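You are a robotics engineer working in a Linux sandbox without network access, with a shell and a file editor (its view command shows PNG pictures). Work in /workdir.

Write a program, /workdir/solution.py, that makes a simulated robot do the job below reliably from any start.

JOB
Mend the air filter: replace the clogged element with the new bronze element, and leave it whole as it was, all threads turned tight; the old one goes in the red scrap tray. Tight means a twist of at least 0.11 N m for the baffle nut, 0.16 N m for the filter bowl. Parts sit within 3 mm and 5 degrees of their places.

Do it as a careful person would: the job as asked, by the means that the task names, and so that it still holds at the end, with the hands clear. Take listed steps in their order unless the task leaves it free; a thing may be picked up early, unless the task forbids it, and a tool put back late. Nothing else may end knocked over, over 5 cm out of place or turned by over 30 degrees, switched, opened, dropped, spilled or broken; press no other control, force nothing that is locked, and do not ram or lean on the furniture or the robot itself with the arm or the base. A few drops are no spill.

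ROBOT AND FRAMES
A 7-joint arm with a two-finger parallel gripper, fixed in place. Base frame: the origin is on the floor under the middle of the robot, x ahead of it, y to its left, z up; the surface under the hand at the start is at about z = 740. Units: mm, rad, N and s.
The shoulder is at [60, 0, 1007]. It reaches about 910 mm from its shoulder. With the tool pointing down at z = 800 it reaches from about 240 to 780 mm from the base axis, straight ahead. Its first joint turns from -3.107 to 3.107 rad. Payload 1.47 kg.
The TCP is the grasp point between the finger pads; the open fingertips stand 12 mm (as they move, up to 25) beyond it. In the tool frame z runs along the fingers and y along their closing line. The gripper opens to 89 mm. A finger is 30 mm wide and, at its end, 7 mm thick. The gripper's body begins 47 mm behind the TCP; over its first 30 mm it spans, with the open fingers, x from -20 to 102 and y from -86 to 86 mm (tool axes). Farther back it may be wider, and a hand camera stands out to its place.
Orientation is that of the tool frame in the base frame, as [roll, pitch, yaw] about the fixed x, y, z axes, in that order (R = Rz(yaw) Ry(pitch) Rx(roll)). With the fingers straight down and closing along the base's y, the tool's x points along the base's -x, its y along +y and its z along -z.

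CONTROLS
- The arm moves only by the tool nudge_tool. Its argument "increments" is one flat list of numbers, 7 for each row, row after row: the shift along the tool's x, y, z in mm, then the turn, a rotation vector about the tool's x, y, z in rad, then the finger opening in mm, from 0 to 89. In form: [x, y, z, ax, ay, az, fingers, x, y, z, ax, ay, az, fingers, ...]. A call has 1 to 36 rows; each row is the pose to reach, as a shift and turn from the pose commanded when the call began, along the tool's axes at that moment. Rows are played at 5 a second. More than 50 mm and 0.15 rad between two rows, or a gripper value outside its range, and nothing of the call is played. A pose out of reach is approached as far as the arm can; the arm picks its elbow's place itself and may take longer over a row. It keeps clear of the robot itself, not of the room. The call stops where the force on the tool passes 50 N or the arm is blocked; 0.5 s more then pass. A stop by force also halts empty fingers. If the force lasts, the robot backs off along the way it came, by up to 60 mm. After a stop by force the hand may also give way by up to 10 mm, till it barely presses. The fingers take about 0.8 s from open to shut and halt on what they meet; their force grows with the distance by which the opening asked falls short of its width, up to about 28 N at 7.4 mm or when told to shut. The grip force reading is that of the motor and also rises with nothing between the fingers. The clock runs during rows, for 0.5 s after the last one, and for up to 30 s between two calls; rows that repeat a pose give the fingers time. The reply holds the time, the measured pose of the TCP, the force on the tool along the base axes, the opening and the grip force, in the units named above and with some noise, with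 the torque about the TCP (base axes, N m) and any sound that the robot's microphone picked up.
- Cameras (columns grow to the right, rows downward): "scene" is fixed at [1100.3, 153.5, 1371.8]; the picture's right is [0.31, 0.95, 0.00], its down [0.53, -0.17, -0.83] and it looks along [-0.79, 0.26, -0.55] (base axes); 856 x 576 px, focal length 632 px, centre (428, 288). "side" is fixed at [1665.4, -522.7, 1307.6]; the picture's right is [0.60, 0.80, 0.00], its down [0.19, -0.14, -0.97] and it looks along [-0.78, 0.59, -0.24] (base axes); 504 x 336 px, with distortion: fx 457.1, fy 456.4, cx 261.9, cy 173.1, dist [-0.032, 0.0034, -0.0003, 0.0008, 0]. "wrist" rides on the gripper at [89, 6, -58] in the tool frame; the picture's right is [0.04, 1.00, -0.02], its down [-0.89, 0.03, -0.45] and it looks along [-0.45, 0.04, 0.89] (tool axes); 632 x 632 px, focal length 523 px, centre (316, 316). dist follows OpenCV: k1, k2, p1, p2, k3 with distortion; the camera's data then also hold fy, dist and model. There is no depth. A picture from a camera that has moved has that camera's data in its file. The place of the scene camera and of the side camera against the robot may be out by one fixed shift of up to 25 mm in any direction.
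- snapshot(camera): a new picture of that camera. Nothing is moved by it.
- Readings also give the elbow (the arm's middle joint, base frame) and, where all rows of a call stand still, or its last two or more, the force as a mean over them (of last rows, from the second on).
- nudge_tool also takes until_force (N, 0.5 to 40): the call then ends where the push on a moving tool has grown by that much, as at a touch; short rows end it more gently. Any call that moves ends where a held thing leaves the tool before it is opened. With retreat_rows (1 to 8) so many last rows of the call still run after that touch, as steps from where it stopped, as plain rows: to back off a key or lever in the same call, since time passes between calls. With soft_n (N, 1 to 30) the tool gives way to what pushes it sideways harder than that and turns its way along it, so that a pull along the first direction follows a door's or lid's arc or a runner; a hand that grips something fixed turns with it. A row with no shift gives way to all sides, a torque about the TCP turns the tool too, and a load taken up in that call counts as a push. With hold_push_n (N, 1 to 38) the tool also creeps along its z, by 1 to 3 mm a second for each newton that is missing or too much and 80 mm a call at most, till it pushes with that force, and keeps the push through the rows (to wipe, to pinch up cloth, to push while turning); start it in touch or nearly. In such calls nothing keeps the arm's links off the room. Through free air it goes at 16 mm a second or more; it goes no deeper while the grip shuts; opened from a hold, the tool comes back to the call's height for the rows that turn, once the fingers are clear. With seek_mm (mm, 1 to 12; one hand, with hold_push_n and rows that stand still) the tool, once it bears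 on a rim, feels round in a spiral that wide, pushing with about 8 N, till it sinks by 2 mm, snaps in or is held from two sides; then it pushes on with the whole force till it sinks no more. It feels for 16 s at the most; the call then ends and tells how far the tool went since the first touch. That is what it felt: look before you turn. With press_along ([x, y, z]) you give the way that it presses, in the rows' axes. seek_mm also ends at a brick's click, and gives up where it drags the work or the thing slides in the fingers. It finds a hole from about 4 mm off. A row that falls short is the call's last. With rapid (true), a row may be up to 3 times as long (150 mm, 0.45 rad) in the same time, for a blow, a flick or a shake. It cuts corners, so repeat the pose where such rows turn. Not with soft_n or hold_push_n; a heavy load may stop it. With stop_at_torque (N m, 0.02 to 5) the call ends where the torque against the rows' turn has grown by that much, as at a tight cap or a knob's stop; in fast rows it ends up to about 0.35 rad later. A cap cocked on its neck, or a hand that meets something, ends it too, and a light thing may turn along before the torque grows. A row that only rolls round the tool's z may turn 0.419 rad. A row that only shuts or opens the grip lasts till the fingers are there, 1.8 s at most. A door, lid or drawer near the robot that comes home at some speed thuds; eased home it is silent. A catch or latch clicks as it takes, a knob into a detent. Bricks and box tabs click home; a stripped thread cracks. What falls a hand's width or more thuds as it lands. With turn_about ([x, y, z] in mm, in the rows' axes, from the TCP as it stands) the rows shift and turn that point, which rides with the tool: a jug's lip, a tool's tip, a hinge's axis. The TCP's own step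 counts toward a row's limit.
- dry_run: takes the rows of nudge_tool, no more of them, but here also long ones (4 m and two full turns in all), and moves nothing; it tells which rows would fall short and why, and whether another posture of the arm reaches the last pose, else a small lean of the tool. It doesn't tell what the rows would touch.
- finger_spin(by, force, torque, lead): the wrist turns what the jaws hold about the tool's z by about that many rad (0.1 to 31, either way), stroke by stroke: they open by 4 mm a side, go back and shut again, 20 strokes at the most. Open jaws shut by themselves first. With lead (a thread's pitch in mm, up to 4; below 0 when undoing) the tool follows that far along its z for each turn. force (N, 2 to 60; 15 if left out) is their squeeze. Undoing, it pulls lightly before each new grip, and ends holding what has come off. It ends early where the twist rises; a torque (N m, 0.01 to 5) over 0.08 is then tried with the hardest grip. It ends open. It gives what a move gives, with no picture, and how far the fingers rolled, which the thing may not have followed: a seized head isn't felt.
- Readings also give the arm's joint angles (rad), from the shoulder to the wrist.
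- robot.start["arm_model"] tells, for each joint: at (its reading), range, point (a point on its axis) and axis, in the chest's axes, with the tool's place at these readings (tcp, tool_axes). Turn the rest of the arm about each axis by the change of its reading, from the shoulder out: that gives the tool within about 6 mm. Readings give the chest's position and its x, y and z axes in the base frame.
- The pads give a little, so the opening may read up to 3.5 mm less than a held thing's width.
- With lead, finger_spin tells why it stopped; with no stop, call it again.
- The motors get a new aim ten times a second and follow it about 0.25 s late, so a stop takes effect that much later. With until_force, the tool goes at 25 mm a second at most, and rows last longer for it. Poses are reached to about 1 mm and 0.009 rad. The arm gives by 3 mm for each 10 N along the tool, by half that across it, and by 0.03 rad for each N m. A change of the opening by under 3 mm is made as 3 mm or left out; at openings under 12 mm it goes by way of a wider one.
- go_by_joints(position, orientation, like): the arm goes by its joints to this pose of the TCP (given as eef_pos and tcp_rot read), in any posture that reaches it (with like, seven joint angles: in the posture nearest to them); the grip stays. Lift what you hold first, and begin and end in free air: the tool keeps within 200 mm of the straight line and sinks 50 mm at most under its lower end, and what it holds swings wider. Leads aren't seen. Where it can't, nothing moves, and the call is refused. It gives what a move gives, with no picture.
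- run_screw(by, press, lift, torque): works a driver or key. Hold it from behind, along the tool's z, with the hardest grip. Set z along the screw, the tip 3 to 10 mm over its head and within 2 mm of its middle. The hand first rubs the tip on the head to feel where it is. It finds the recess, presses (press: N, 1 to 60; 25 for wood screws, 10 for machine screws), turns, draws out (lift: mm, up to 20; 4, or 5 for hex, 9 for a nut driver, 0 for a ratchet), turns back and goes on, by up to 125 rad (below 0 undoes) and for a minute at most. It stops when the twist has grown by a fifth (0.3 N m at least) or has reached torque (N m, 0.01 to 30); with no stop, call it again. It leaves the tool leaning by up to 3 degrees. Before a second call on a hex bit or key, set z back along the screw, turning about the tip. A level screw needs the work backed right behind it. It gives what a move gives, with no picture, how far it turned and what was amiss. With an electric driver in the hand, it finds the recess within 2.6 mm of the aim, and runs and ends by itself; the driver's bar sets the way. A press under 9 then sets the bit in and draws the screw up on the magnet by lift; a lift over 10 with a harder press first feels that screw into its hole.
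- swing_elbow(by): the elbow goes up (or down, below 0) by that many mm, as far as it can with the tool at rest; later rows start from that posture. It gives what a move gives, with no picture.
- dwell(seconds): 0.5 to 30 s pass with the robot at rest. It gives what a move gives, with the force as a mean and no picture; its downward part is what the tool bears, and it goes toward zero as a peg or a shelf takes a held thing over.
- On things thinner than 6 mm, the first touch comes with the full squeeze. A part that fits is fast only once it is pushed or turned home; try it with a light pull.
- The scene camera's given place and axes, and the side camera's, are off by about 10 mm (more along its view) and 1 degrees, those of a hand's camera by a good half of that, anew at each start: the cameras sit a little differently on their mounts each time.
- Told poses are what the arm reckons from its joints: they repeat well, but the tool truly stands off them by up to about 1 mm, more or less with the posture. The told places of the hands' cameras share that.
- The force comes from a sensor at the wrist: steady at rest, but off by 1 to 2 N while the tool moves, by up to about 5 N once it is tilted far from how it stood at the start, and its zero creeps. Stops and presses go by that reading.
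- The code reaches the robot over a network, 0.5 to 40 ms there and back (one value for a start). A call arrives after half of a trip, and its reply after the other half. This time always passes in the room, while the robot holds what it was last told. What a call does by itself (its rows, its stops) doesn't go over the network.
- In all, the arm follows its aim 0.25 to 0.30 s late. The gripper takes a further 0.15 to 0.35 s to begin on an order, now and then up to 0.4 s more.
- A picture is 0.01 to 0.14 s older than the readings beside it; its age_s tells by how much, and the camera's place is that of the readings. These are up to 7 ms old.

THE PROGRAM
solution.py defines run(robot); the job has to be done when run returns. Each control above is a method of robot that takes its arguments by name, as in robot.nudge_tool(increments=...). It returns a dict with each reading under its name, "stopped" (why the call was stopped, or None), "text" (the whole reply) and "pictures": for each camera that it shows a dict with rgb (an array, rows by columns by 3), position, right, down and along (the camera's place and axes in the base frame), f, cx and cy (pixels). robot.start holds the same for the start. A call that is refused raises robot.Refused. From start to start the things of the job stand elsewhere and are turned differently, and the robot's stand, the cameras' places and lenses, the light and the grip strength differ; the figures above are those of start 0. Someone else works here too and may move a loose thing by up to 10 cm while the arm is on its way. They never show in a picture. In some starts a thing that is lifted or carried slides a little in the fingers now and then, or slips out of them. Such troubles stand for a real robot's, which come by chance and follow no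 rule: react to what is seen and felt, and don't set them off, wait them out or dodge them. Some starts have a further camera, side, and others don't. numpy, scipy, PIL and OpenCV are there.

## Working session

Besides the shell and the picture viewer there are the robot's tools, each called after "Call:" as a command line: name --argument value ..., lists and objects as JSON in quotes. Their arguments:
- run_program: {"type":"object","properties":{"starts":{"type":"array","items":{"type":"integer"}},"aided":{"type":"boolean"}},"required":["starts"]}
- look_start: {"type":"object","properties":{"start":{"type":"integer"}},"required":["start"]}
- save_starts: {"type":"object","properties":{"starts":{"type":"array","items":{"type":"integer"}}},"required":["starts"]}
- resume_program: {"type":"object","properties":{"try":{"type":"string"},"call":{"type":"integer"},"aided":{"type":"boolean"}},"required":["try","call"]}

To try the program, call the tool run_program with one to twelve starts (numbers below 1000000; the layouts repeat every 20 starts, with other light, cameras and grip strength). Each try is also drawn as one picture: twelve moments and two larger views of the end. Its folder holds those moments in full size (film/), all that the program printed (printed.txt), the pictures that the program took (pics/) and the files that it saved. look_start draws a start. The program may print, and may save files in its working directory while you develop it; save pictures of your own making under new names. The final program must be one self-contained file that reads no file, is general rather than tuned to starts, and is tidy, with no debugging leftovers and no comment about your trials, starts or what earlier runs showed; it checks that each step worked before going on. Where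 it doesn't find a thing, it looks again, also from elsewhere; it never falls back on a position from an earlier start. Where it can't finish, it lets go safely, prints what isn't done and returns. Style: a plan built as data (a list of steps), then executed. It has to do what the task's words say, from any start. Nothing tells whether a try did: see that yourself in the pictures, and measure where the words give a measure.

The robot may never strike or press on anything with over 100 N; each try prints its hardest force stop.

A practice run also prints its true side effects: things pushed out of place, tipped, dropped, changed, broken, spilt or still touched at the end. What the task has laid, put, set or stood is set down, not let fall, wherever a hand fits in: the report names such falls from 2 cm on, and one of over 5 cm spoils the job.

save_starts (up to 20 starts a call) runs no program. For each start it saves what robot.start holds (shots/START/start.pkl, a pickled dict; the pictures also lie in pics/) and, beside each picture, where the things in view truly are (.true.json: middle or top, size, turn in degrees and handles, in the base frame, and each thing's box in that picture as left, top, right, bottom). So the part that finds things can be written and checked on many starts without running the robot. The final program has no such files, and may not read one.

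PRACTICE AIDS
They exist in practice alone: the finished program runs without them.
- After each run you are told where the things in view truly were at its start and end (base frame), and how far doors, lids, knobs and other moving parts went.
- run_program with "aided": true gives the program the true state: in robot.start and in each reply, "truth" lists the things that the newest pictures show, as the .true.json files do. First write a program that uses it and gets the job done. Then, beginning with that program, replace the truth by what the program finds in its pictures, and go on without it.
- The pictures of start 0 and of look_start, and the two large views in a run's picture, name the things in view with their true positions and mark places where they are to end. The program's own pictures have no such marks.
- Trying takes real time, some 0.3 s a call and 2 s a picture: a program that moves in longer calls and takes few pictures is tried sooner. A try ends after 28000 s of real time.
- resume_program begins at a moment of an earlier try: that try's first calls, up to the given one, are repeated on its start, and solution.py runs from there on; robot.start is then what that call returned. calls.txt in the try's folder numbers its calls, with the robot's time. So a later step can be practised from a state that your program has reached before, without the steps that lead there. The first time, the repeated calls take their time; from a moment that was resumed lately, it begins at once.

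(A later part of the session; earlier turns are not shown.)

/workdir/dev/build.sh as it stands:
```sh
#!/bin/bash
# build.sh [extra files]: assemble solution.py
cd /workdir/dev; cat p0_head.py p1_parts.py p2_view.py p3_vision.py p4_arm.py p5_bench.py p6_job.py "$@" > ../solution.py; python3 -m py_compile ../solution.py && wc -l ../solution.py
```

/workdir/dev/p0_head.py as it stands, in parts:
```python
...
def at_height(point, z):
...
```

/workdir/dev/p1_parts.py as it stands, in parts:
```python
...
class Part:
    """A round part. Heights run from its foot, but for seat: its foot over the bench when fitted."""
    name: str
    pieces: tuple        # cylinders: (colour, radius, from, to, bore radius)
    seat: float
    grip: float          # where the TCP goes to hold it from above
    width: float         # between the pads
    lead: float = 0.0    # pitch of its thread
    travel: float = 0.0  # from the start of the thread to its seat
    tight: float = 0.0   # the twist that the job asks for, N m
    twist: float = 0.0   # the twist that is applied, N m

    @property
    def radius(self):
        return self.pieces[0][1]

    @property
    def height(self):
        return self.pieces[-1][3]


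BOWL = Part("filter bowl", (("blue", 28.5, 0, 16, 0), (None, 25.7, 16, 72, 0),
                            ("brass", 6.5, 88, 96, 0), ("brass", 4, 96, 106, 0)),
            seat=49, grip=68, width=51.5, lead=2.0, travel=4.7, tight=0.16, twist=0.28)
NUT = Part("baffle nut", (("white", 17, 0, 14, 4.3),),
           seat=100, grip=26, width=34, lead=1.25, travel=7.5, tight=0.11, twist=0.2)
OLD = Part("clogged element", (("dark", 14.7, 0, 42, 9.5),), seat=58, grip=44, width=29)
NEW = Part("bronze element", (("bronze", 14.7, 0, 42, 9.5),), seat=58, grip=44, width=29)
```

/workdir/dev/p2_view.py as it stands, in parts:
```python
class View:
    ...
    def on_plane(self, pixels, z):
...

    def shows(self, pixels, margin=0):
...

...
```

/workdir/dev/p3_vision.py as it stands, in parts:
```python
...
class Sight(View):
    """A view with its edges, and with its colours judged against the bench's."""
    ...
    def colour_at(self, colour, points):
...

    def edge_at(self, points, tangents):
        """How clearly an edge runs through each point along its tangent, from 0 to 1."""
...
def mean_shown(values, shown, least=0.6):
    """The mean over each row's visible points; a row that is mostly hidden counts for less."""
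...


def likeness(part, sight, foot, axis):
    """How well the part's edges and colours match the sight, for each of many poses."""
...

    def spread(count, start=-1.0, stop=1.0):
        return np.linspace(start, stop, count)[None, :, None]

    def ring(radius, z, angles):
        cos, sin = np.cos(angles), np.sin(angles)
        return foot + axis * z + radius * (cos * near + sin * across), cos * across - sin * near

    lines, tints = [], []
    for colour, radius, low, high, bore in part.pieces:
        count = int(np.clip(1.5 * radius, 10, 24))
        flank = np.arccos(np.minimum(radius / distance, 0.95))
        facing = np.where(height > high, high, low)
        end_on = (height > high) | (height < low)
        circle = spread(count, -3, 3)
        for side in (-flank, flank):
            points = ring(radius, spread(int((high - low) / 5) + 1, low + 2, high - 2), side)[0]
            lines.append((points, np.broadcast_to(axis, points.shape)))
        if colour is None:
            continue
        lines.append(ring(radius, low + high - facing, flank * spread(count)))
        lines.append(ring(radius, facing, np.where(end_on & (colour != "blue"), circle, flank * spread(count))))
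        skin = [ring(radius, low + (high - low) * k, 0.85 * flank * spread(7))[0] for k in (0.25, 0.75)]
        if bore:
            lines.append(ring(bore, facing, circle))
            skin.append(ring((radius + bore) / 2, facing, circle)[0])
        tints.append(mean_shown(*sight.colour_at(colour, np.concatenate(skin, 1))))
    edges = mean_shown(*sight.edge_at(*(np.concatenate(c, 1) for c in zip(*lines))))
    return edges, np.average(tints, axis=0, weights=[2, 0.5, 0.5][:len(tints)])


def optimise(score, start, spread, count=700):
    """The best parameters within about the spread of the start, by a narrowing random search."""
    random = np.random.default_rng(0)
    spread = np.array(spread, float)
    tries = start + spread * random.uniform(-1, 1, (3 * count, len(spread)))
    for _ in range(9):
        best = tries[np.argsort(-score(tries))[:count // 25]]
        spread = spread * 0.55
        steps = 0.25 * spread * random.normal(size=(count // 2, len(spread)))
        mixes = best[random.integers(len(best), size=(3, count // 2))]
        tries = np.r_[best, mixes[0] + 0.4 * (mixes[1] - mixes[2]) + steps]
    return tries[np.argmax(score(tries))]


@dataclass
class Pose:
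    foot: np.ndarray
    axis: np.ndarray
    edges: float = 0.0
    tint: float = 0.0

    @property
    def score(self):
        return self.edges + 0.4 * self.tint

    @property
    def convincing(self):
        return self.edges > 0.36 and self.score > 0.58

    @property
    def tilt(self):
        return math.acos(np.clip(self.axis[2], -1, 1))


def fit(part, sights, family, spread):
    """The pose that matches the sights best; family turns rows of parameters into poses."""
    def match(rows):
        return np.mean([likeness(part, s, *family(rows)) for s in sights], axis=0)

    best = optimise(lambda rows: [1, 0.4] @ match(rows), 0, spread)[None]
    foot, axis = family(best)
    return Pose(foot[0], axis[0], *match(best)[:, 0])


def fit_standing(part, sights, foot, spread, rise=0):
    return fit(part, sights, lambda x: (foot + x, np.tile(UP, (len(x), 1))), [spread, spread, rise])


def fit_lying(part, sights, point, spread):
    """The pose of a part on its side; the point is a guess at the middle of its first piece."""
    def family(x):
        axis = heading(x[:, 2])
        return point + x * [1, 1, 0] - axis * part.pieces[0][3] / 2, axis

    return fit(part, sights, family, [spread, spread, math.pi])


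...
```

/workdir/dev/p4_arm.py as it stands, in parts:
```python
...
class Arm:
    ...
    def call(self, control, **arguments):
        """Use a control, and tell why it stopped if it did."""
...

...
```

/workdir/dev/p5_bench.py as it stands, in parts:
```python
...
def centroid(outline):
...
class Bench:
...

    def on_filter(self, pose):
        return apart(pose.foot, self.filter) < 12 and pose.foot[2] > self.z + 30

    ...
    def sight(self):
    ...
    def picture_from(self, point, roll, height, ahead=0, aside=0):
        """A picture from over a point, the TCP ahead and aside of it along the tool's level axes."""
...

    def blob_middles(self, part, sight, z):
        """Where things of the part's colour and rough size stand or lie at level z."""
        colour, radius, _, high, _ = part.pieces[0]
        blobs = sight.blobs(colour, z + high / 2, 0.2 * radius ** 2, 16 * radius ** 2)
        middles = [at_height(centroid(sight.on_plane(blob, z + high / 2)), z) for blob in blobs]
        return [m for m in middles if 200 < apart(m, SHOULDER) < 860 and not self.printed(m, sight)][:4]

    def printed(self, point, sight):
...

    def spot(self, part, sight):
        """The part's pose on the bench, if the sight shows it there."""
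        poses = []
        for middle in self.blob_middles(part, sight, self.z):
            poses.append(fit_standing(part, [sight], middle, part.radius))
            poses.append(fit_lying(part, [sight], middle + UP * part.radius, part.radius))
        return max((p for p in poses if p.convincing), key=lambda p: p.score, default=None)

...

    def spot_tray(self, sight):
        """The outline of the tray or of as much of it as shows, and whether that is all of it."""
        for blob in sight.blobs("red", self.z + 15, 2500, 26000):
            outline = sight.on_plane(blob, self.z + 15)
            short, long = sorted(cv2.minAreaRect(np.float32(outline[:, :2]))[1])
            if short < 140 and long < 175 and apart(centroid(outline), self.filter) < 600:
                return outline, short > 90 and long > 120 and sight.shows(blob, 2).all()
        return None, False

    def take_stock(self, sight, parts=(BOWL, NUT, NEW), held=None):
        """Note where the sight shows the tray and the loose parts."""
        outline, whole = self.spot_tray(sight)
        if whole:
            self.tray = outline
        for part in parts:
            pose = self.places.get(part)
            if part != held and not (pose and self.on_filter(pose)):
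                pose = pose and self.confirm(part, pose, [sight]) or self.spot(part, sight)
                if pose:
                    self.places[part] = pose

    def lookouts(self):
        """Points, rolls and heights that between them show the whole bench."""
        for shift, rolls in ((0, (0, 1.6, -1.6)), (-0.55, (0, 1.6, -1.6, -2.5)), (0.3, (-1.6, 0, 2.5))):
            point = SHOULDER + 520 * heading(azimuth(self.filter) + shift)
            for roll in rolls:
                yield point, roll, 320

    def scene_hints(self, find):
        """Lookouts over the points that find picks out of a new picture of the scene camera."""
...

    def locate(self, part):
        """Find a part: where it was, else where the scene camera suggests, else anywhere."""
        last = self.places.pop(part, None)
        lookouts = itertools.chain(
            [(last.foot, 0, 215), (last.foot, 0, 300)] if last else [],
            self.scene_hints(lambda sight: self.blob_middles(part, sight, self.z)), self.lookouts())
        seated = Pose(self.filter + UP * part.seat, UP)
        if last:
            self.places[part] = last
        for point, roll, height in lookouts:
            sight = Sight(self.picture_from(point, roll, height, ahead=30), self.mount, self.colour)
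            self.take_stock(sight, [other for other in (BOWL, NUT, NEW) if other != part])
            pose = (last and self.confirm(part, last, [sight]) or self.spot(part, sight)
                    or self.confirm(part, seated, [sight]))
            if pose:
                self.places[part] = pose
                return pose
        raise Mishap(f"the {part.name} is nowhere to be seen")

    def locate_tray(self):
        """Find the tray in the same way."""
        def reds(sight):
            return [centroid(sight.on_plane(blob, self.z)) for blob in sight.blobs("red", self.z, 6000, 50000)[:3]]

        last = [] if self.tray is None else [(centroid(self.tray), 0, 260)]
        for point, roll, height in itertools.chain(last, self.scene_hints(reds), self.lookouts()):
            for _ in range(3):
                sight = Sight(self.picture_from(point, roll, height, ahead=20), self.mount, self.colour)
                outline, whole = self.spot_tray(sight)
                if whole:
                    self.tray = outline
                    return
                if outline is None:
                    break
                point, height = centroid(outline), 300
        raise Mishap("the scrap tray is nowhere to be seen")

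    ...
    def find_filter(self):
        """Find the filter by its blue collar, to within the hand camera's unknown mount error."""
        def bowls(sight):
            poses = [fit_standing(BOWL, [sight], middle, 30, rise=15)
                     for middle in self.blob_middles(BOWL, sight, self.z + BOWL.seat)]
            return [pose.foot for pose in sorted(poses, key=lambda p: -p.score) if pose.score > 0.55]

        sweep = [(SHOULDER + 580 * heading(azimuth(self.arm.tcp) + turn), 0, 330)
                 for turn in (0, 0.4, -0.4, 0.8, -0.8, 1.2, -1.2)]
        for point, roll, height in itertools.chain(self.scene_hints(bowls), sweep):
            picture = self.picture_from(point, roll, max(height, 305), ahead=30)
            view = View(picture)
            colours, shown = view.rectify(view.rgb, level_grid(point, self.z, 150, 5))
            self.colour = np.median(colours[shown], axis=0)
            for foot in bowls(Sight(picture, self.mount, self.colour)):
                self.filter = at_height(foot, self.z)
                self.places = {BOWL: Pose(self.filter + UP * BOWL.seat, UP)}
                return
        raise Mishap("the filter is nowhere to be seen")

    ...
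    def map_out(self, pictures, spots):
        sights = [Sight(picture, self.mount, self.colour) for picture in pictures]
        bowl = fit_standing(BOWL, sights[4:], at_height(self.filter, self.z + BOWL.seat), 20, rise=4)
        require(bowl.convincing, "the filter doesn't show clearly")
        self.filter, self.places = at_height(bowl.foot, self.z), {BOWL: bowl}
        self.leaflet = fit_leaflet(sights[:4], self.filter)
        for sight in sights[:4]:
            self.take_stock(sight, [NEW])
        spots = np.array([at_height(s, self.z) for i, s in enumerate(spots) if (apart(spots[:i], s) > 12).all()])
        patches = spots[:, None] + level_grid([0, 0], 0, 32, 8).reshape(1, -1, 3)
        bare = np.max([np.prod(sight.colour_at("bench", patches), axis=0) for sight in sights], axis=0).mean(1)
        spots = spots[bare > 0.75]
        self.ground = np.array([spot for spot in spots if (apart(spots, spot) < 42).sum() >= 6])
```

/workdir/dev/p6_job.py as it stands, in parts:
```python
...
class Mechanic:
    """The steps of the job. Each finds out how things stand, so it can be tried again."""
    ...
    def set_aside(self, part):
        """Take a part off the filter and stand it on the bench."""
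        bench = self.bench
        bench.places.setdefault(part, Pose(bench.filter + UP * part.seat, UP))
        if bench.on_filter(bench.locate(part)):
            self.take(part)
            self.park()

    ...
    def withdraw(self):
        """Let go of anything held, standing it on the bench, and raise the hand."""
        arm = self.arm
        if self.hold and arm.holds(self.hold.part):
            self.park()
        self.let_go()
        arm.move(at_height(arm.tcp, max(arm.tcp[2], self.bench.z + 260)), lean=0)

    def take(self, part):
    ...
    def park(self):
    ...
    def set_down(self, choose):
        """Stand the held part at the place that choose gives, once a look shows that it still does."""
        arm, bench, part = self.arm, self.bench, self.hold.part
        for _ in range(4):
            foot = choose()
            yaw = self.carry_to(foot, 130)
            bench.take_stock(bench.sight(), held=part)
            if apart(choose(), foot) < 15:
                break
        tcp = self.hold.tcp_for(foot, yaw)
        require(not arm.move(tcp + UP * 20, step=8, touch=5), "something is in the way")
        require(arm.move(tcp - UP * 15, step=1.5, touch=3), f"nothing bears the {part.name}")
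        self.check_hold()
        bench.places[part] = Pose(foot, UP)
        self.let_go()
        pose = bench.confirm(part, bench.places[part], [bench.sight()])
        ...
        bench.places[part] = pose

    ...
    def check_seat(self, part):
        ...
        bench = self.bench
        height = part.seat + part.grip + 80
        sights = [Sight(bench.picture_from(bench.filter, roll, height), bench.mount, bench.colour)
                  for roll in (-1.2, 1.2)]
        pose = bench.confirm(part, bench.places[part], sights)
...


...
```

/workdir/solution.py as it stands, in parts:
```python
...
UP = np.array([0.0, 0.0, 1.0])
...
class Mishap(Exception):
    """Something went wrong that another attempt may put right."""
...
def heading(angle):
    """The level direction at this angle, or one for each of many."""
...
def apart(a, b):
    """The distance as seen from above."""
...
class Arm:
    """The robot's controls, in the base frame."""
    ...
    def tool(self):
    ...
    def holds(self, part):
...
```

View /workdir/tmp/a.png

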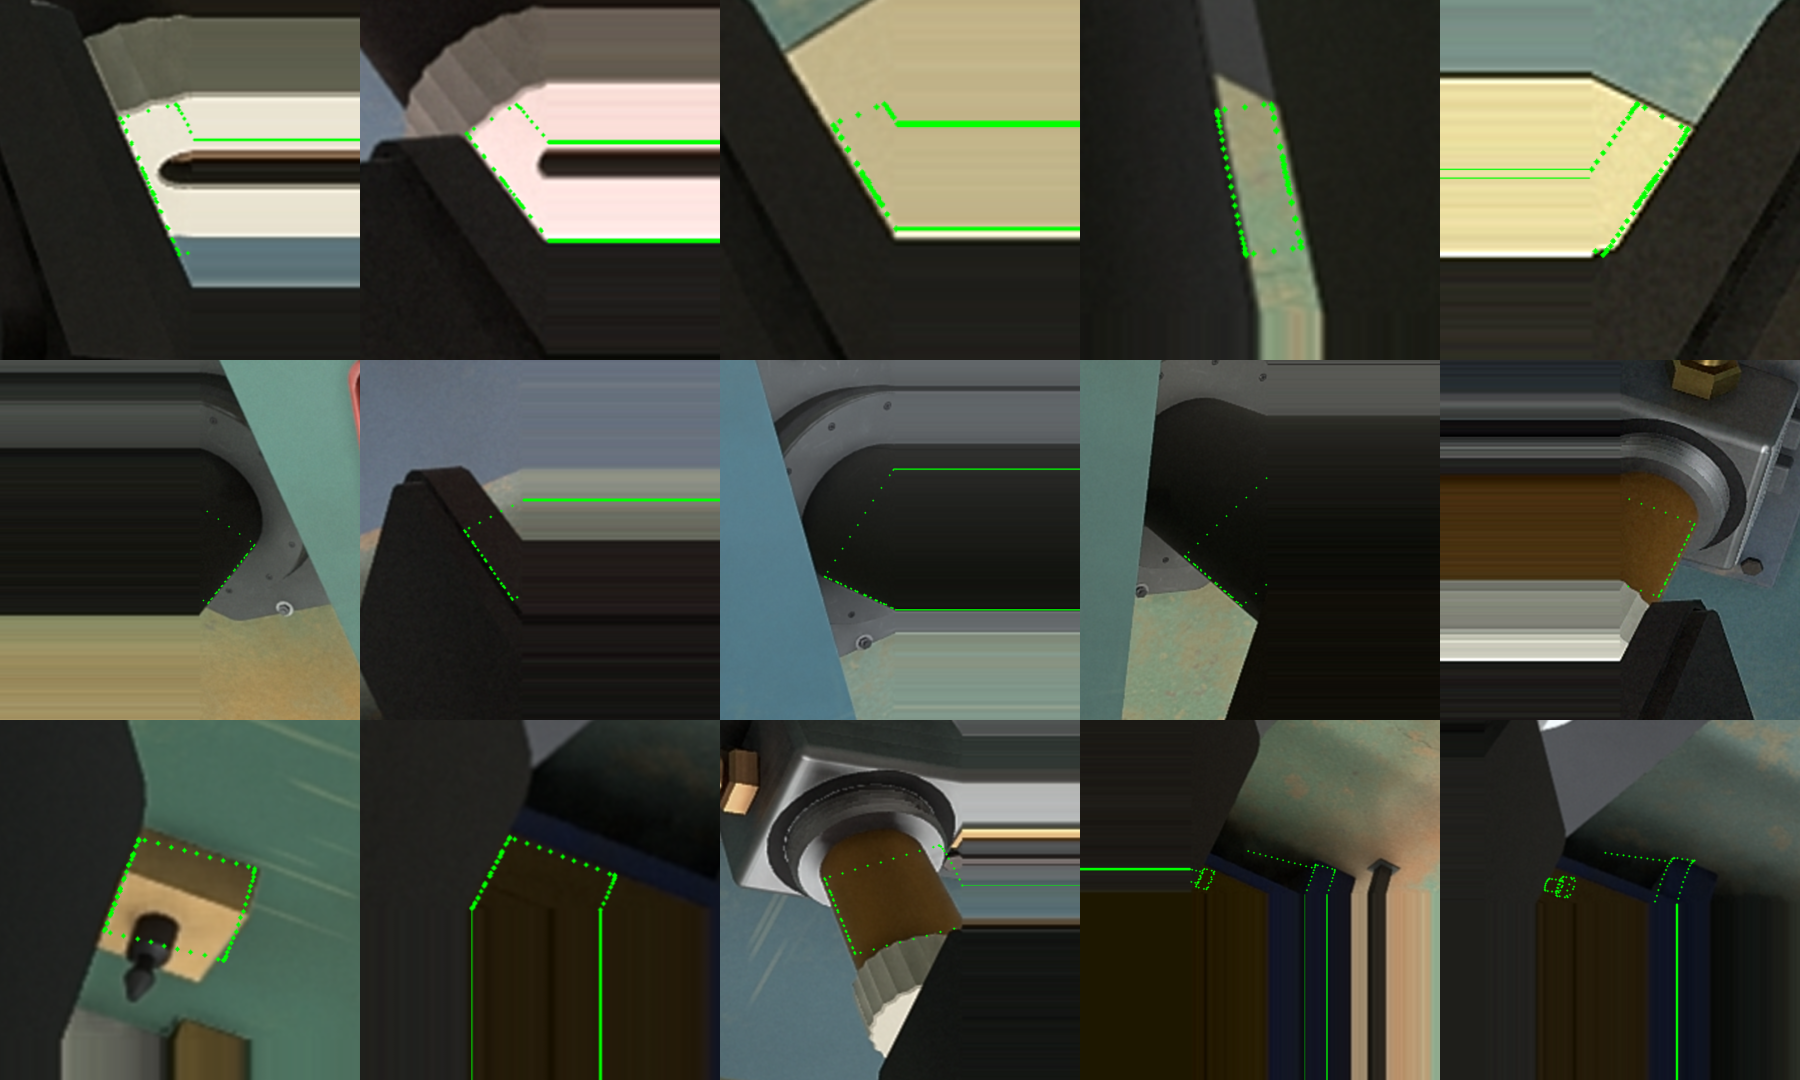

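```bash
cd /workdir/dev; python3 - <<'E'
s=open('p3_vision.py').read()
a=s.index('    lines, tints = [], []'); b=s.index('def optimise')
s=s[:a]+'''    lines, tints = [], []
    for colour, radius, low, high, bore in part.pieces:
        flank = np.arccos(np.minimum(radius / distance, 0.95))
        along = spread(int((high - low) / (3 if colour else 5)) + 1, low + 1.5, high - 1.5)
        for side in (-flank, flank):
            points = ring(radius, along, side)[0]
            lines.append((points, np.broadcast_to(axis, points.shape)))
        if colour is None:
            continue
        facing = np.where(height > (low + high) / 2, high, low)
        end_on = abs(height - facing) > 0.35 * distance
        arc = spread(int(np.clip(1.5 * radius, 10, 24)))
        whole = np.where(end_on, 3 * arc, flank * arc)
        lines.append(ring(radius, low + high - facing, flank * arc))
        lines.append(ring(radius, facing, flank * arc if colour == "blue" else whole))
        skin = [ring(radius, low + (high - low) * k, 0.85 * flank * spread(7))[0] for k in (0.25, 0.75)]
        if bore:
            lines.append(ring(np.where(end_on, bore, radius), np.where(end_on, facing, low + high - facing), whole))
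            skin.append(ring(np.where(end_on, (radius + bore) / 2, radius), facing + (low + high - 2 * facing) * 0.1 * ~end_on, whole)[0])
        halo = [ring(radius + 4, spread(4, low, high), side)[0] for side in (-flank, flank)]
        halo.append(ring(radius + 2, low + high - facing + np.sign(low + high - 2 * facing) * 4, flank * spread(5))[0])
        inside, outside = (mean_shown(*sight.colour_at(colour, np.concatenate(p, 1))) for p in (skin, halo))
        tints.append(inside * (1 - outside))
    edges = mean_shown(*sight.edge_at(*(np.concatenate(c, 1) for c in zip(*lines))))
    return edges, np.average(tints, axis=0, weights=[2, 0.5, 0.5][:len(tints)])


'''+s[b:]
open('p3_vision.py','w').write(s)
s=open('p5_bench.py').read()
s=s.replace('''        middles = [at_height(centroid(sight.on_plane(blob, z + high / 2)), z) for blob in blobs]
''','''        middles = [at_height(centroid(sight.on_plane(blob, z + high / 2)), z)
                   for blob in blobs if sight.shows(blob, 4).all()]
''')
open('p5_bench.py','w').write(s)
E
./build.sh; export OMP_NUM_THREADS=1; time (python3 t_spot.py ../tmp/sp1.pkl 1 2 4 5 6 7 & python3 t_spot.py ../tmp/sp2.pkl 8 9 10 11 12 13 14; wait); python3 t_spot2.py
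```

```text
1001 ../solution.py
tray err [ 5.4  7.1 21.5]
filter bowl 40 miss []
  true low [(9, 19, 'over baff', 'st', 1, 150, 0.38, 0.61, 0.63), (1, 19, 'over baff', 'st', 1, 149, 0.39, 0.64, 0.64), (8, 22, 'high baff', 'st', 0, 149, 0.39, 0.64, 0.64), (14, 19, 'over baff', 'st', 0, 150, 0.42, 0.62, 0.66), (8, 37, 'high baff', 'st', 0, 150, 0.41, 0.65, 0.67)] median (13, 44, 'high filt', 'st', 0, 148, 0.55, 0.67, 0.82)
  false far [(1, 1, 'survey', 'ly', 46, 46, 0.39, 0.24, 0.49), (13, 1, 'survey', 'ly', 46, 46, 0.4, 0.19, 0.48), (2, 1, 'survey', 'ly', 553, 553, 0.46, 0.02, 0.47), (7, 22, 'high baff', 'ly', 68, 192, 0.36, 0.26, 0.46), (2, 1, 'survey', 'ly', 545, 545, 0.43, 0.05, 0.45), (8, 26, 'over clog', 'ly', 581, 450, 0.44, 0.0, 0.44)]
  false near [(11, 2, 'survey', 'st', 11, 11, 0.48, 0.61, 0.72), (5, 2, 'survey', 'st', 11, 11, 0.44, 0.69, 0.72), (12, 1, 'survey', 'st', 11, 11, 0.48, 0.6, 0.72), (2, 2, 'survey', 'st', 17, 17, 0.46, 0.63, 0.72), (5, 1, 'survey', 'st', 7, 7, 0.45, 0.65, 0.71), (8, 2, 'survey', 'st', 6, 6, 0.46, 0.62, 0.71)]
baffle nut 45 miss [(2, 26, 'over clogged element'), (12, 35, 'over filter bronze element'), (13, 26, 'over clogged element')]
  true low [(2, 30, 'high bron', 'st', 1, 121, 0.47, 0.3, 0.58), (4, 35, 'over filt', 'st', 0, 119, 0.67, 0.63, 0.93), (12, 22, 'high baff', 'st', 1, 119, 0.67, 0.65, 0.93), (12, 37, 'high baff', 'st', 1, 119, 0.68, 0.63, 0.93), (7, 30, 'high bron', 'st', 1, 121, 0.69, 0.63, 0.94)] median (11, 37, 'high baff', 'st', 0, 121, 0.77, 0.66, 1.03)
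  false far [(1, 2, 'survey', 'ly', 435, 435, 0.75, 0.62, 1.0), (10, 35, 'over filt', 'ly', 103, 22, 0.55, 0.93, 0.93), (10, 35, 'over filt', 'ly', 89, 32, 0.55, 0.93, 0.92), (6, 35, 'over filt', 'ly', 92, 29, 0.57, 0.83, 0.9), (6, 35, 'over filt', 'ly', 106, 19, 0.56, 0.85, 0.9), (6, 35, 'over filt', 'ly', 106, 19, 0.56, 0.84, 0.9)]
  false near [(6, 29, 'high clog', 'ly', 5, 123, 0.61, 0.63, 0.86), (6, 30, 'high bron', 'ly', 9, 122, 0.46, 0.91, 0.82), (6, 49, 'over filt', 'ly', 29, 29, 0.59, 0.58, 0.82), (6, 49, 'over filt', 'ly', 15, 15, 0.59, 0.58, 0.82), (6, 22, 'high baff', 'ly', 6, 125, 0.48, 0.84, 0.82), (2, 49, 'over filt', 'ly', 27, 27, 0.59, 0.57, 0.82)]
clogged element 19 miss [(1, 50, 'done'), (12, 35, 'over filter bronze element'), (12, 42, 'over filter baffle nut'), (12, 49, 'over filter filter bowl')]
  true low [(9, 29, 'high clog', 'st', 2, 223, 0.84, 0.6, 1.08), (1, 29, 'high clog', 'st', 1, 213, 0.8, 0.73, 1.09), (14, 50, 'done', 'st', 3, 162, 0.84, 0.63, 1.1), (14, 29, 'high clog', 'st', 1, 158, 0.87, 0.62, 1.12), (11, 29, 'high clog', 'st', 1, 261, 0.89, 0.61, 1.13)] median (4, 29, 'high clog', 'st', 2, 232, 0.87, 0.69, 1.14)
  false far [(6, 2, 'survey', 'st', 103, 103, 0.81, 0.17, 0.88), (11, 19, 'over baff', 'ly', 139, 139, 0.62, 0.63, 0.88), (14, 30, 'high bron', 'st', 109, 227, 0.79, 0.14, 0.85), (5, 2, 'survey', 'st', 228, 228, 0.82, 0.05, 0.84), (13, 30, 'high bron', 'st', 158, 253, 0.81, 0.08, 0.84), (11, 30, 'high bron', 'st', 269, 403, 0.8, 0.08, 0.83)]
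  false near [(10, 30, 'high bron', 'ly', 33, 168, 0.54, 0.96, 0.92), (2, 50, 'done', 'ly', 31, 202, 0.58, 0.62, 0.83), (12, 50, 'done', 'ly', 35, 203, 0.54, 0.64, 0.79), (8, 22, 'high baff', 'ly', 25, 25, 0.5, 0.69, 0.78), (14, 50, 'done', 'ly', 31, 188, 0.5, 0.63, 0.75), (1, 19, 'over baff', 'ly', 23, 23, 0.52, 0.54, 0.73)]
bronze element 48 miss [(2, 26, 'over clogged element'), (6, 26, 'over clogged element'), (9, 26, 'over clogged element')]
  true low [(11, 29, 'high clog', 'st', 0, 404, 0.38, 0.17, 0.45), (14, 26, 'over clog', 'st', 0, 227, 0.58, 0.44, 0.76), (10, 0, 'survey', 'st', 3, 309, 0.59, 0.59, 0.82), (12, 30, 'high bron', 'st', 1, 306, 0.74, 0.83, 1.07), (1, 30, 'high bron', 'st', 0, 160, 0.75, 0.8, 1.07)] median (13, 30, 'high bron', 'st', 0, 253, 0.81, 0.85, 1.14)
  false far [(6, 2, 'survey', 'ly', 552, 451, 0.59, 0.87, 0.94), (14, 37, 'high baff', 'ly', 88, 89, 0.52, 0.85, 0.86), (1, 44, 'high filt', 'ly', 53, 54, 0.49, 0.84, 0.83), (8, 37, 'high baff', 'st', 47, 48, 0.36, 1.0, 0.76), (13, 2, 'survey', 'ly', 707, 473, 0.69, 0.16, 0.75), (4, 42, 'over filt', 'ly', 69, 69, 0.44, 0.76, 0.74)]
  false near [(13, 1, 'survey', 'ly', 28, 281, 0.58, 0.94, 0.96), (6, 29, 'high clog', 'ly', 13, 114, 0.56, 0.97, 0.95), (2, 1, 'survey', 'ly', 28, 363, 0.57, 0.93, 0.94), (5, 2, 'survey', 'ly', 11, 215, 0.53, 0.93, 0.91), (12, 1, 'survey', 'ly', 11, 294, 0.53, 0.93, 0.91), (14, 1, 'survey', 'ly', 27, 254, 0.52, 0.93, 0.89)]
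real	4m39.206s
user	8m21.410s
sys	0m2.227s
```

```bash
cd /workdir/dev; python3 - <<'E'
s=open('p3_vision.py').read()
a=s.index('@dataclass\nclass Pose'); b=s.index('def fit_standing')
s=s[:a]+'''@dataclass
class Pose:
    foot: np.ndarray
    axis: np.ndarray
    score: float = 0.0
    convincing: bool = False

    @property
    def tilt(self):
        return math.acos(np.clip(self.axis[2], -1, 1))


def best_of(poses):
    """The convincing poses, best first."""
    return sorted((pose for pose in poses if pose and pose.convincing), key=lambda pose: -pose.score)


def fit(part, sights, family, spread):
    """The pose that matches the sights best; family turns rows of parameters into poses."""
    def match(rows):
        return np.mean([likeness(part, s, *family(rows)) for s in sights], axis=0)

    best = optimise(lambda rows: [1, 0.4] @ match(rows), 0, spread)[None]
    (foot,), (axis,) = family(best)
    edges, tint = match(best)[:, 0]
    return Pose(foot, axis, edges + 0.4 * tint, edges > part.crisp and tint > 0.2)


'''+s[b:]
s=s.replace('''def fit_lying(part, sights, point, spread):
    """The pose of a part on its side; the point is a guess at the middle of its first piece."""
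    def family(x):
        axis = heading(x[:, 2])
        return point + x * [1, 1, 0] - axis * part.pieces[0][3] / 2, axis
''','''def fit_lying(part, sights, point, spread):
    """The pose of a part on its side, with the middle of its first piece about over the point."""
    def family(x):
        axis = heading(x[:, 2])
        return point + UP * part.radius + x * [1, 1, 0] - axis * part.pieces[0][3] / 2, axis
''')
open('p3_vision.py','w').write(s)

s=open('p1_parts.py').read()
s=s.replace("    lead: float = 0.0 ","    crisp: float         # how clearly its edges must show for a match to count\n    lead: float = 0.0 ")
s=s.replace("width=51.5,","width=51.5, crisp=0.35,").replace("width=34,","width=34, crisp=0.5,").replace("width=29)","width=29, crisp=0.6)")
open('p1_parts.py','w').write(s)

s=open('p5_bench.py').read()
a=s.index('    def spot(self'); b=s.index('    def spot_tray')
s=s[:a]+'''    def on_bench(self, part, sights, point, spread):
        """The ways of standing or lying near a point that the sights bear out."""
        point = at_height(point, self.z)
        return best_of([fit_standing(part, sights, point, spread), fit_lying(part, sights, point, spread)])

    def confirm(self, part, pose, sights, spread=8):
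        """The part's pose, if the sights show it at about the pose given."""
        if self.on_filter(pose):
            middle = self.filter + UP * (part.seat + part.travel / 2)
            pose = fit_standing(part, sights, middle, spread, rise=part.travel / 2 + 3)
        elif pose.tilt < 1:
            pose = fit_standing(part, sights, at_height(pose.foot, self.z), spread)
        else:
            pose = fit_lying(part, sights, at_height(part.middle(pose), self.z), spread)
        return pose if pose.convincing else None

'''+s[b:]
a=s.index('    def take_stock'); b=s.index('    def lookouts')
s=s[:a]+'''    def take_stock(self, sight, but=None):
        """Note where the sight shows the tray and the parts that stand on the bench."""
        outline, whole = self.spot_tray(sight)
        if whole:
            self.tray = outline
        for part in {BOWL, NUT, NEW} - {but}:
            last = self.places.get(part)
            if last and (self.on_filter(last) or self.confirm(part, last, [sight])):
                continue
            middles = [m for m in self.blob_middles(part, sight, self.z) if apart(m, self.filter) > 60]
            for pose in best_of(fit_standing(part, [sight], m, part.radius) for m in middles)[:1]:
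                self.places[part] = pose

'''+s[b:]
a=s.index('    def locate(self'); b=s.index('    def locate_tray')
s=s[:a]+'''    def locate(self, part):
        """Find a part: where it was, else where the scene camera suggests, else anywhere."""
        last = self.places.get(part)
        lookouts = itertools.chain(
            [(last.foot, 0, 215), (last.foot, 0, 310)] if last else [],
            self.scene_hints(lambda sight: self.blob_middles(part, sight, self.z)), self.lookouts())
        ruled_out = []
        for lookout in lookouts:
            sight = self.sight_from(*lookout, ahead=30)
            self.take_stock(sight, but=part)
            poses = best_of(self.confirm(part, pose, [sight]) for pose in (last, self.seated(part)) if pose)
            for middle in [] if poses else self.blob_middles(part, sight, self.z):
                if all(apart(middle, m) > 15 for m in ruled_out) and self.on_bench(part, [sight], middle, part.radius):
                    sights = [self.sight_from(middle, roll, 200) for roll in (-0.9, 0.9)]
                    poses = self.on_bench(part, sights, middle, part.radius + 5)
                    if poses:
                        break
                    ruled_out.append(middle)
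            if poses:
                self.places[part] = poses[0]
                return poses[0]
        raise Mishap(f"the {part.name} is nowhere to be seen")

'''+s[b:]
s=s.replace('''    def on_filter(self, pose):''','''    def seated(self, part):
        return Pose(self.filter + UP * part.seat, UP)

    def on_filter(self, pose):''')
s=s.replace('''    def blob_middles(''','''    def sight_from(self, *lookout, **offsets):
        return Sight(self.picture_from(*lookout, **offsets), self.mount, self.colour)

    def blob_middles(''')
s=s.replace("Sight(self.picture_from(point, roll, height, ahead=20), self.mount, self.colour)","self.sight_from(point, roll, height, ahead=20)")
s=s.replace("return [pose.foot for pose in sorted(poses, key=lambda p: -p.score) if pose.score > 0.55]","return [pose.foot for pose in best_of(poses)]")
s=s.replace("self.places = {BOWL: Pose(self.filter + UP * BOWL.seat, UP)}","self.places = {BOWL: self.seated(BOWL)}")
s=s.replace("self.filter, self.places = at_height(bowl.foot, self.z), {BOWL: bowl}","self.filter = at_height(bowl.foot, self.z)\n        self.places = {part: self.seated(part) for part in (BOWL, NUT, OLD)}")
s=s.replace("self.take_stock(sight, [NEW])","self.take_stock(sight)")
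open('p5_bench.py','w').write(s)

s=open('p1_parts.py').read()
s=s.replace('''        return self.pieces[-1][3]
''','''        return self.pieces[-1][3]

    def middle(self, pose):
        """The middle of its first piece, which is the one that its colour gives away."""
        return pose.foot + pose.axis * self.pieces[0][3] / 2
''')
open('p1_parts.py','w').write(s)

s=open('p6_job.py').read()
s=s.replace('''        bench = self.bench
        bench.places.setdefault(part, Pose(bench.filter + UP * part.seat, UP))
        if bench.on_filter(bench.locate(part)):''','''        if self.bench.on_filter(self.bench.locate(part)):''')
s=s.replace("        bench.places.setdefault(part, Pose(bench.filter + UP * part.seat, UP))\n","")
s=s.replace("bench.take_stock(bench.sight(), held=part)","bench.take_stock(bench.sight(), but=part)")
s=s.replace('''[Sight(bench.picture_from(bench.filter, roll, height), bench.mount, bench.colour)
                  for roll in (-1.2, 1.2)]''','''[bench.sight_from(bench.filter, roll, height) for roll in (-1.2, 1.2)]''')
s=s.replace('''        if self.hold and arm.holds(self.hold.part):
            self.park()
''','''        if self.hold and arm.holds(self.hold.part):
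            self.park()
        elif self.hold:
            self.bench.places[self.hold.part] = Pose(at_height(arm.tcp, self.bench.z), UP)
''')
open('p6_job.py','w').write(s)
E
cat > debug.py <<'E'


# ---------------- development hooks (not part of the final program) ----------------
import pickle as _pk, traceback as _tb, sys as _sys
_TRUTH, _LOG, _LINES, _REF, _POS = {}, [], [], {}, {}
_M = [None]
def _say(*a, show=False):
    line = ' '.join(str(np.round(x, 1)) if isinstance(x, (np.ndarray, float)) else str(x) for x in a)
    _LINES.append(line)
    if show: print(line)
def _foot(name):
    t = _TRUTH.get(name)
    return None if t is None else np.array([*t['centre'][:2], t['foot_top_z'][0]], float)
def _note(rep):
    t = rep.get('truth')
    if t:
        for th in (t['things'] if isinstance(t, dict) else t): _TRUTH[th['name']] = th
_call = Arm.call
def _dcall(self, control, **kw):
    stop = _call(self, control, **kw); _note(self.reply); r = self.reply; m = _M[0]
    who = [f.name for f in _tb.extract_stack()[:-1] if f.name not in ('play', 'call', 'run', '<module>', '<genexpr>', 'attempt', '_run', 'picture', '<listcomp>', 'wrapped')][-4:]
    extra = {k: v for k, v in kw.items() if k != 'increments'}
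    _say(f"{r['time']:.1f}", control, '>'.join(who), extra or '', self.tcp - [0, 0, m.bench.z], 'w', r['grip_width'], r['grasp_force'], 'F', r['wrist_force'], 'Tz', r['wrist_torque'][2], 'j7', r['joint angles'][6], r.get('fingers rolled', ''), stop)
    if 'hold_push_n' in kw: _say('     ', ' | '.join(l for l in r['text'].split('\n') if not l.startswith(('time','eef','tcp','wrist_','joint','elbow','chest','grip_w','grasp_f','truth')))[:300])
    if control == 'snapshot':
        pic = dict(r['pictures'][kw['camera']]); pic['rgb'] = cv2.imencode('.png', pic['rgb'])[1]
        _LOG.append(dict(tag='>'.join(who), cam=kw['camera'], pic=pic, p=self.tcp, R=self.tool, w=r['grip_width'], known=dict(_TRUTH), time=r['time'], held=m.hold and m.hold.part.name))
        _say('   picture', len(_LOG) - 1)
        seen = [t['name'] for t in (r.get('truth') or [])] if not isinstance(r.get('truth'), dict) else [t['name'] for t in r['truth']['things']]
        for n in seen:
            t = _TRUTH[n]; c = np.array(t.get('centre', t.get('top')), float)
            if m.hold and m.hold.part.name == n:
                _POS.pop(n, None)
                o = self.tool.T @ (c - self.tcp) - (m.hold.foot - [0, 0, m.hold.part.height / 2])
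                _say('   in hand', n, o, 'tilt', t['tilt'], show=np.linalg.norm(o) > 3.5 or t['tilt'] > 2)
            else:
                if n in _POS and apart(c, _POS[n]) > 6: _say('MOVED', n, _POS[n], c, 'tilt', t.get('tilt'), 't', r['time'], show=True)
                _POS[n] = c
    return stop
Arm.call = _dcall
_fit = fit
def fit(part, sights, family, spread):
    pose = _fit(part, sights, family, spread); f = _foot(part.name)
    _say('   fit', part.name, len(sights), pose.foot, 'tilt %.0f' % math.degrees(pose.tilt), 'score %.2f' % pose.score, pose.convincing, '' if f is None else pose.foot - f)
    return pose
_run = run
def run(robot):
    _note(robot.start)
    init = Mechanic.__init__
    def wrapped(self, robot): init(self, robot); _M[0] = self
    Mechanic.__init__ = wrapped
    try: _run(robot)
    finally:
        b = _M[0].bench
        if 'filter bowl' in _TRUTH and b.filter is not None:
            e = [e for e in _LOG if 'bronze element' in e['known']][0]['known']
            print('filter err', np.round(b.filter[:2] - e['filter bowl']['centre'][:2], 1), 'z err', round(b.z - e['bronze element']['foot_top_z'][0], 1), 'time', _M[0].arm.reply['time'], 'pics', len(_LOG))
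        open('trace.txt', 'w').write('\n'.join(_LINES))
        _pk.dump(dict(log=_LOG, T=b.z, F=None if b.filter is None else b.filter[:2], mount=b.mount, colour=b.colour, leaflet=b.leaflet, ground=b.ground), open('log.pkl', 'wb'))
E
./build.sh debug.py
```

```text
1070 ../solution.py
```

Call:
run_program --starts '[100,112]' --aided true

```text
start 100: the program crashed; ended at 0 s after 1 calls; force stops 0; side effects: none; picture: runs/013_start100/film.png
truly, at the start (base frame, mm): bronze element middle [691.0, 326.0, 761.0], turned -160.0 degrees; baffle nut middle [323.0, 412.0, 848.0], turned -100.0 degrees; filter bowl middle [323.0, 412.0, 843.0], turned -110.0 degrees; clogged element middle [323.0, 412.0, 819.0], turned -11.0 degrees; red scrap tray top [520.0, 391.0, 744.0], turned 157.0 degrees
truly, at the end (base frame, mm): bronze element middle [691.0, 326.0, 761.0], turned -160.0 degrees; baffle nut middle [323.0, 412.0, 848.0], turned -100.0 degrees; filter bowl middle [323.0, 412.0, 843.0], turned -110.0 degrees; clogged element middle [323.0, 412.0, 819.0], turned -11.0 degrees; red scrap tray top [520.0, 391.0, 744.0], turned 157.0 degrees
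Traceback (most recent call last):
  File "solution.py", line 1063, in run
    try: _run(robot)
         ~~~~^^^^^^^
  File "solution.py", line 1008, in run
    if not any(attempt(mechanic, step) for _ in range(ATTEMPTS)):
           ~~~^^^^^^^^^^^^^^^^^^^^^^^^^^^^^^^^^^^^^^^^^^^^^^^^^^
  File "solution.py", line 1008, in <genexpr>
    if not any(attempt(mechanic, step) for _ in range(ATTEMPTS)):
               ~~~~~~~^^^^^^^^^^^^^^^^
  File "solution.py", line 992, in attempt
    step.action(mechanic, *step.parts)
    ~~~~~~~~~~~^^^^^^^^^^^^^^^^^^^^^^^
  File "solution.py", line 800, in survey
    self.bench.survey()
    ~~~~~~~~~~~~~~~~~^^
  File "solution.py", line 749, in survey
    self.find_filter()
    ~~~~~~~~~~~~~~~~^^
  File "solution.py", line 720, in find_filter
    for point, roll, height in itertools.chain(self.scene_hints(bowls), sweep):
                               ~~~~~~~~~~~~~~~^^^^^^^^^^^^^^^^^^^^^^^^^^^^^^^^
  File "solution.py", line 654, in scene_hints
    for point in find(scene_sight(self.arm.picture("scene"))):
                                  ~~~~~~~~~~~~~~~~^^^^^^^^^
  File "solution.py", line 450, in picture
    self.call("snapshot", camera=camera)
    ~~~~~~~~~^^^^^^^^^^^^^^^^^^^^^^^^^^^
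  File "solution.py", line 1034, in _dcall
    _say(f"{r['time']:.1f}", control, '>'.join(who), extra or '', self.tcp - [0, 0, m.bench.z], 'w', r['grip_width'], r['grasp_force'], 'F', r['wrist_force'], 'Tz', r['wrist_torque'][2], 'j7', r['joint angles'][6], r.get('fingers rolled', ''), stop)
            ~^^^^^^^^
KeyError: 'time'

start 112: the program crashed; ended at 0 s after 1 calls; force stops 0; side effects: none; picture: runs/013_start112/film.png
truly, at the start (base frame, mm): bronze element middle [541.0, 429.0, 752.0], turned 148.0 degrees; baffle nut middle [301.0, 619.0, 838.0], turned -53.0 degrees; filter bowl middle [301.0, 619.0, 832.0], turned -53.0 degrees; clogged element middle [301.0, 619.0, 810.0], turned -53.0 degrees; red scrap tray top [314.0, 450.0, 735.0], turned 26.0 degrees; scrap tray middle [314.0, 450.0, 746.0], turned 26.0 degrees
truly, at the end (base frame, mm): bronze element middle [541.0, 429.0, 752.0], turned 148.0 degrees; baffle nut middle [301.0, 619.0, 838.0], turned -53.0 degrees; filter bowl middle [301.0, 619.0, 832.0], turned -53.0 degrees; clogged element middle [301.0, 619.0, 810.0], turned -53.0 degrees; red scrap tray top [314.0, 450.0, 735.0], turned 26.0 degrees; scrap tray middle [314.0, 450.0, 746.0], turned 26.0 degrees
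Traceback (most recent call last):
  File "solution.py", line 1063, in run
    try: _run(robot)
         ~~~~^^^^^^^
  File "solution.py", line 1008, in run
    if not any(attempt(mechanic, step) for _ in range(ATTEMPTS)):
           ~~~^^^^^^^^^^^^^^^^^^^^^^^^^^^^^^^^^^^^^^^^^^^^^^^^^^
  File "solution.py", line 1008, in <genexpr>
    if not any(attempt(mechanic, step) for _ in range(ATTEMPTS)):
               ~~~~~~~^^^^^^^^^^^^^^^^
  File "solution.py", line 992, in attempt
    step.action(mechanic, *step.parts)
    ~~~~~~~~~~~^^^^^^^^^^^^^^^^^^^^^^^
  File "solution.py", line 800, in survey
    self.bench.survey()
    ~~~~~~~~~~~~~~~~~^^
  File "solution.py", line 749, in survey
    self.find_filter()
    ~~~~~~~~~~~~~~~~^^
  File "solution.py", line 720, in find_filter
    for point, roll, height in itertools.chain(self.scene_hints(bowls), sweep):
                               ~~~~~~~~~~~~~~~^^^^^^^^^^^^^^^^^^^^^^^^^^^^^^^^
  File "solution.py", line 654, in scene_hints
    for point in find(scene_sight(self.arm.picture("scene"))):
                                  ~~~~~~~~~~~~~~~~^^^^^^^^^
  File "solution.py", line 450, in picture
    self.call("snapshot", camera=camera)
    ~~~~~~~~~^^^^^^^^^^^^^^^^^^^^^^^^^^^
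  File "solution.py", line 1034, in _dcall
    _say(f"{r['time']:.1f}", control, '>'.join(who), extra or '', self.tcp - [0, 0, m.bench.z], 'w', r['grip_width'], r['grasp_force'], 'F', r['wrist_force'], 'Tz', r['wrist_torque'][2], 'j7', r['joint angles'][6], r.get('fingers rolled', ''), stop)
            ~^^^^^^^^
KeyError: 'time'
```

```bash
cd /workdir/dev; python3 - <<'E'
s=open('p4_arm.py').read()
s=s.replace('''        self.call("snapshot", camera=camera)
        return self.reply["pictures"][camera]''','''        return self.robot.snapshot(camera=camera)["pictures"][camera]''')
open('p4_arm.py','w').write(s)
s=open('debug.py').read()
s=s.replace('''    if control == 'snapshot':
        pic = dict(r['pictures'][kw['camera']]); pic['rgb'] = cv2.imencode('.png', pic['rgb'])[1]
        _LOG.append(dict(tag='>'.join(who), cam=kw['camera'],''','''    return stop
def _who(): return [f.name for f in _tb.extract_stack()[:-2] if f.name not in ('play', 'call', 'run', '<module>', '<genexpr>', 'attempt', '_run', 'picture', '<listcomp>', 'wrapped', '_run_code', '_run_module_code', 'run_path', 'picture_from', 'sight_from', 'sight')][-3:]
def _picture(self, camera='wrist'):
        rep = self.robot.snapshot(camera=camera); _note(rep); r = self.reply; m = _M[0]; who = _who()
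        pic = dict(rep['pictures'][camera]); pic['rgb'] = cv2.imencode('.png', pic['rgb'])[1]
        _LOG.append(dict(tag='>'.join(who), cam=camera,''')
s=s.replace('''_POS[n] = c
    return stop
Arm.call = _dcall''','''_POS[n] = c
        return rep['pictures'][camera]
Arm.call = _dcall; Arm.picture = _picture''')
import re
s=re.sub(r"    who = \[f.name.*\n","    who = _who()\n",s,count=1)
s=re.sub(r"        seen = .*\n","        t = rep.get('truth') or []; seen = [x['name'] for x in (t['things'] if isinstance(t, dict) else t)]\n",s)
s=s.replace("_say('   picture', len(_LOG) - 1)","_say('   picture', len(_LOG) - 1, camera, '>'.join(who))")
s=s.replace("    try: _run(robot)\n    finally:","    try: _run(robot)\n    except Exception: print(_tb.format_exc()[-700:])\n    finally:")
open('debug.py','w').write(s)
E
./build.sh debug.py
```

```text
1073 ../solution.py
```

Call:
run_program --starts '[100,112]' --aided true

```text
start 100: the program ran to its end; ended at 1282 s after 401 calls; force stops 0; side effects: none; picture: runs/014_start100/film.png
truly, at the start (base frame, mm): bronze element middle [691.0, 326.0, 761.0], turned -160.0 degrees; baffle nut middle [323.0, 412.0, 848.0], turned -100.0 degrees; filter bowl middle [323.0, 412.0, 843.0], turned -110.0 degrees; clogged element middle [323.0, 412.0, 819.0], turned -11.0 degrees; red scrap tray top [520.0, 391.0, 744.0], turned 157.0 degrees
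truly, at the end (base frame, mm): bronze element middle [323.0, 412.0, 819.0], turned -129.0 degrees; baffle nut middle [323.0, 412.0, 847.0], turned 44.0 degrees; filter bowl middle [323.0, 412.0, 841.0], turned 74.0 degrees; clogged element middle [517.0, 388.0, 765.0], turned -16.0 degrees; red scrap tray top [520.0, 391.0, 744.0], turned 157.0 degrees; scrap tray middle [520.0, 391.0, 755.0], turned 157.0 degrees; filter leaflet middle [491.0, 687.0, 873.0], turned 1.0 degrees
Trying to screw the baffle nut on tight: the fingers missed the baffle nut.
MOVED baffle nut [429. 283. 747.] [358. 299. 747.] tilt 0 t 684.9
Trying to screw the filter bowl on tight: the filter bowl sits [0.3 0.  9.7] mm off its place.
The filter is mended.
filter err [-0.5  0.2] z err 0.3 time 1282.2 pics 68

start 112: the program ran to its end; ended at 915 s after 268 calls; force stops 0; side effects: none; picture: runs/014_start112/film.png
truly, at the start (base frame, mm): bronze element middle [541.0, 429.0, 752.0], turned 148.0 degrees; baffle nut middle [301.0, 619.0, 838.0], turned -53.0 degrees; filter bowl middle [301.0, 619.0, 832.0], turned -53.0 degrees; clogged element middle [301.0, 619.0, 810.0], turned -53.0 degrees; red scrap tray top [314.0, 450.0, 735.0], turned 26.0 degrees; scrap tray middle [314.0, 450.0, 746.0], turned 26.0 degrees
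truly, at the end (base frame, mm): bronze element middle [302.0, 620.0, 810.0], turned -71.0 degrees; baffle nut middle [301.0, 619.0, 838.0], turned -62.0 degrees; filter bowl middle [301.0, 619.0, 832.0], turned -48.0 degrees; clogged element middle [313.0, 442.0, 756.0], turned -38.0 degrees; red scrap tray top [314.0, 450.0, 735.0], turned 26.0 degrees; scrap tray middle [314.0, 450.0, 746.0], turned 26.0 degrees; filter leaflet middle [515.0, 717.0, 864.0], turned -53.0 degrees
The filter is mended.
filter err [ 0.5 -0. ] z err 0.1 time 915.0 pics 47
```

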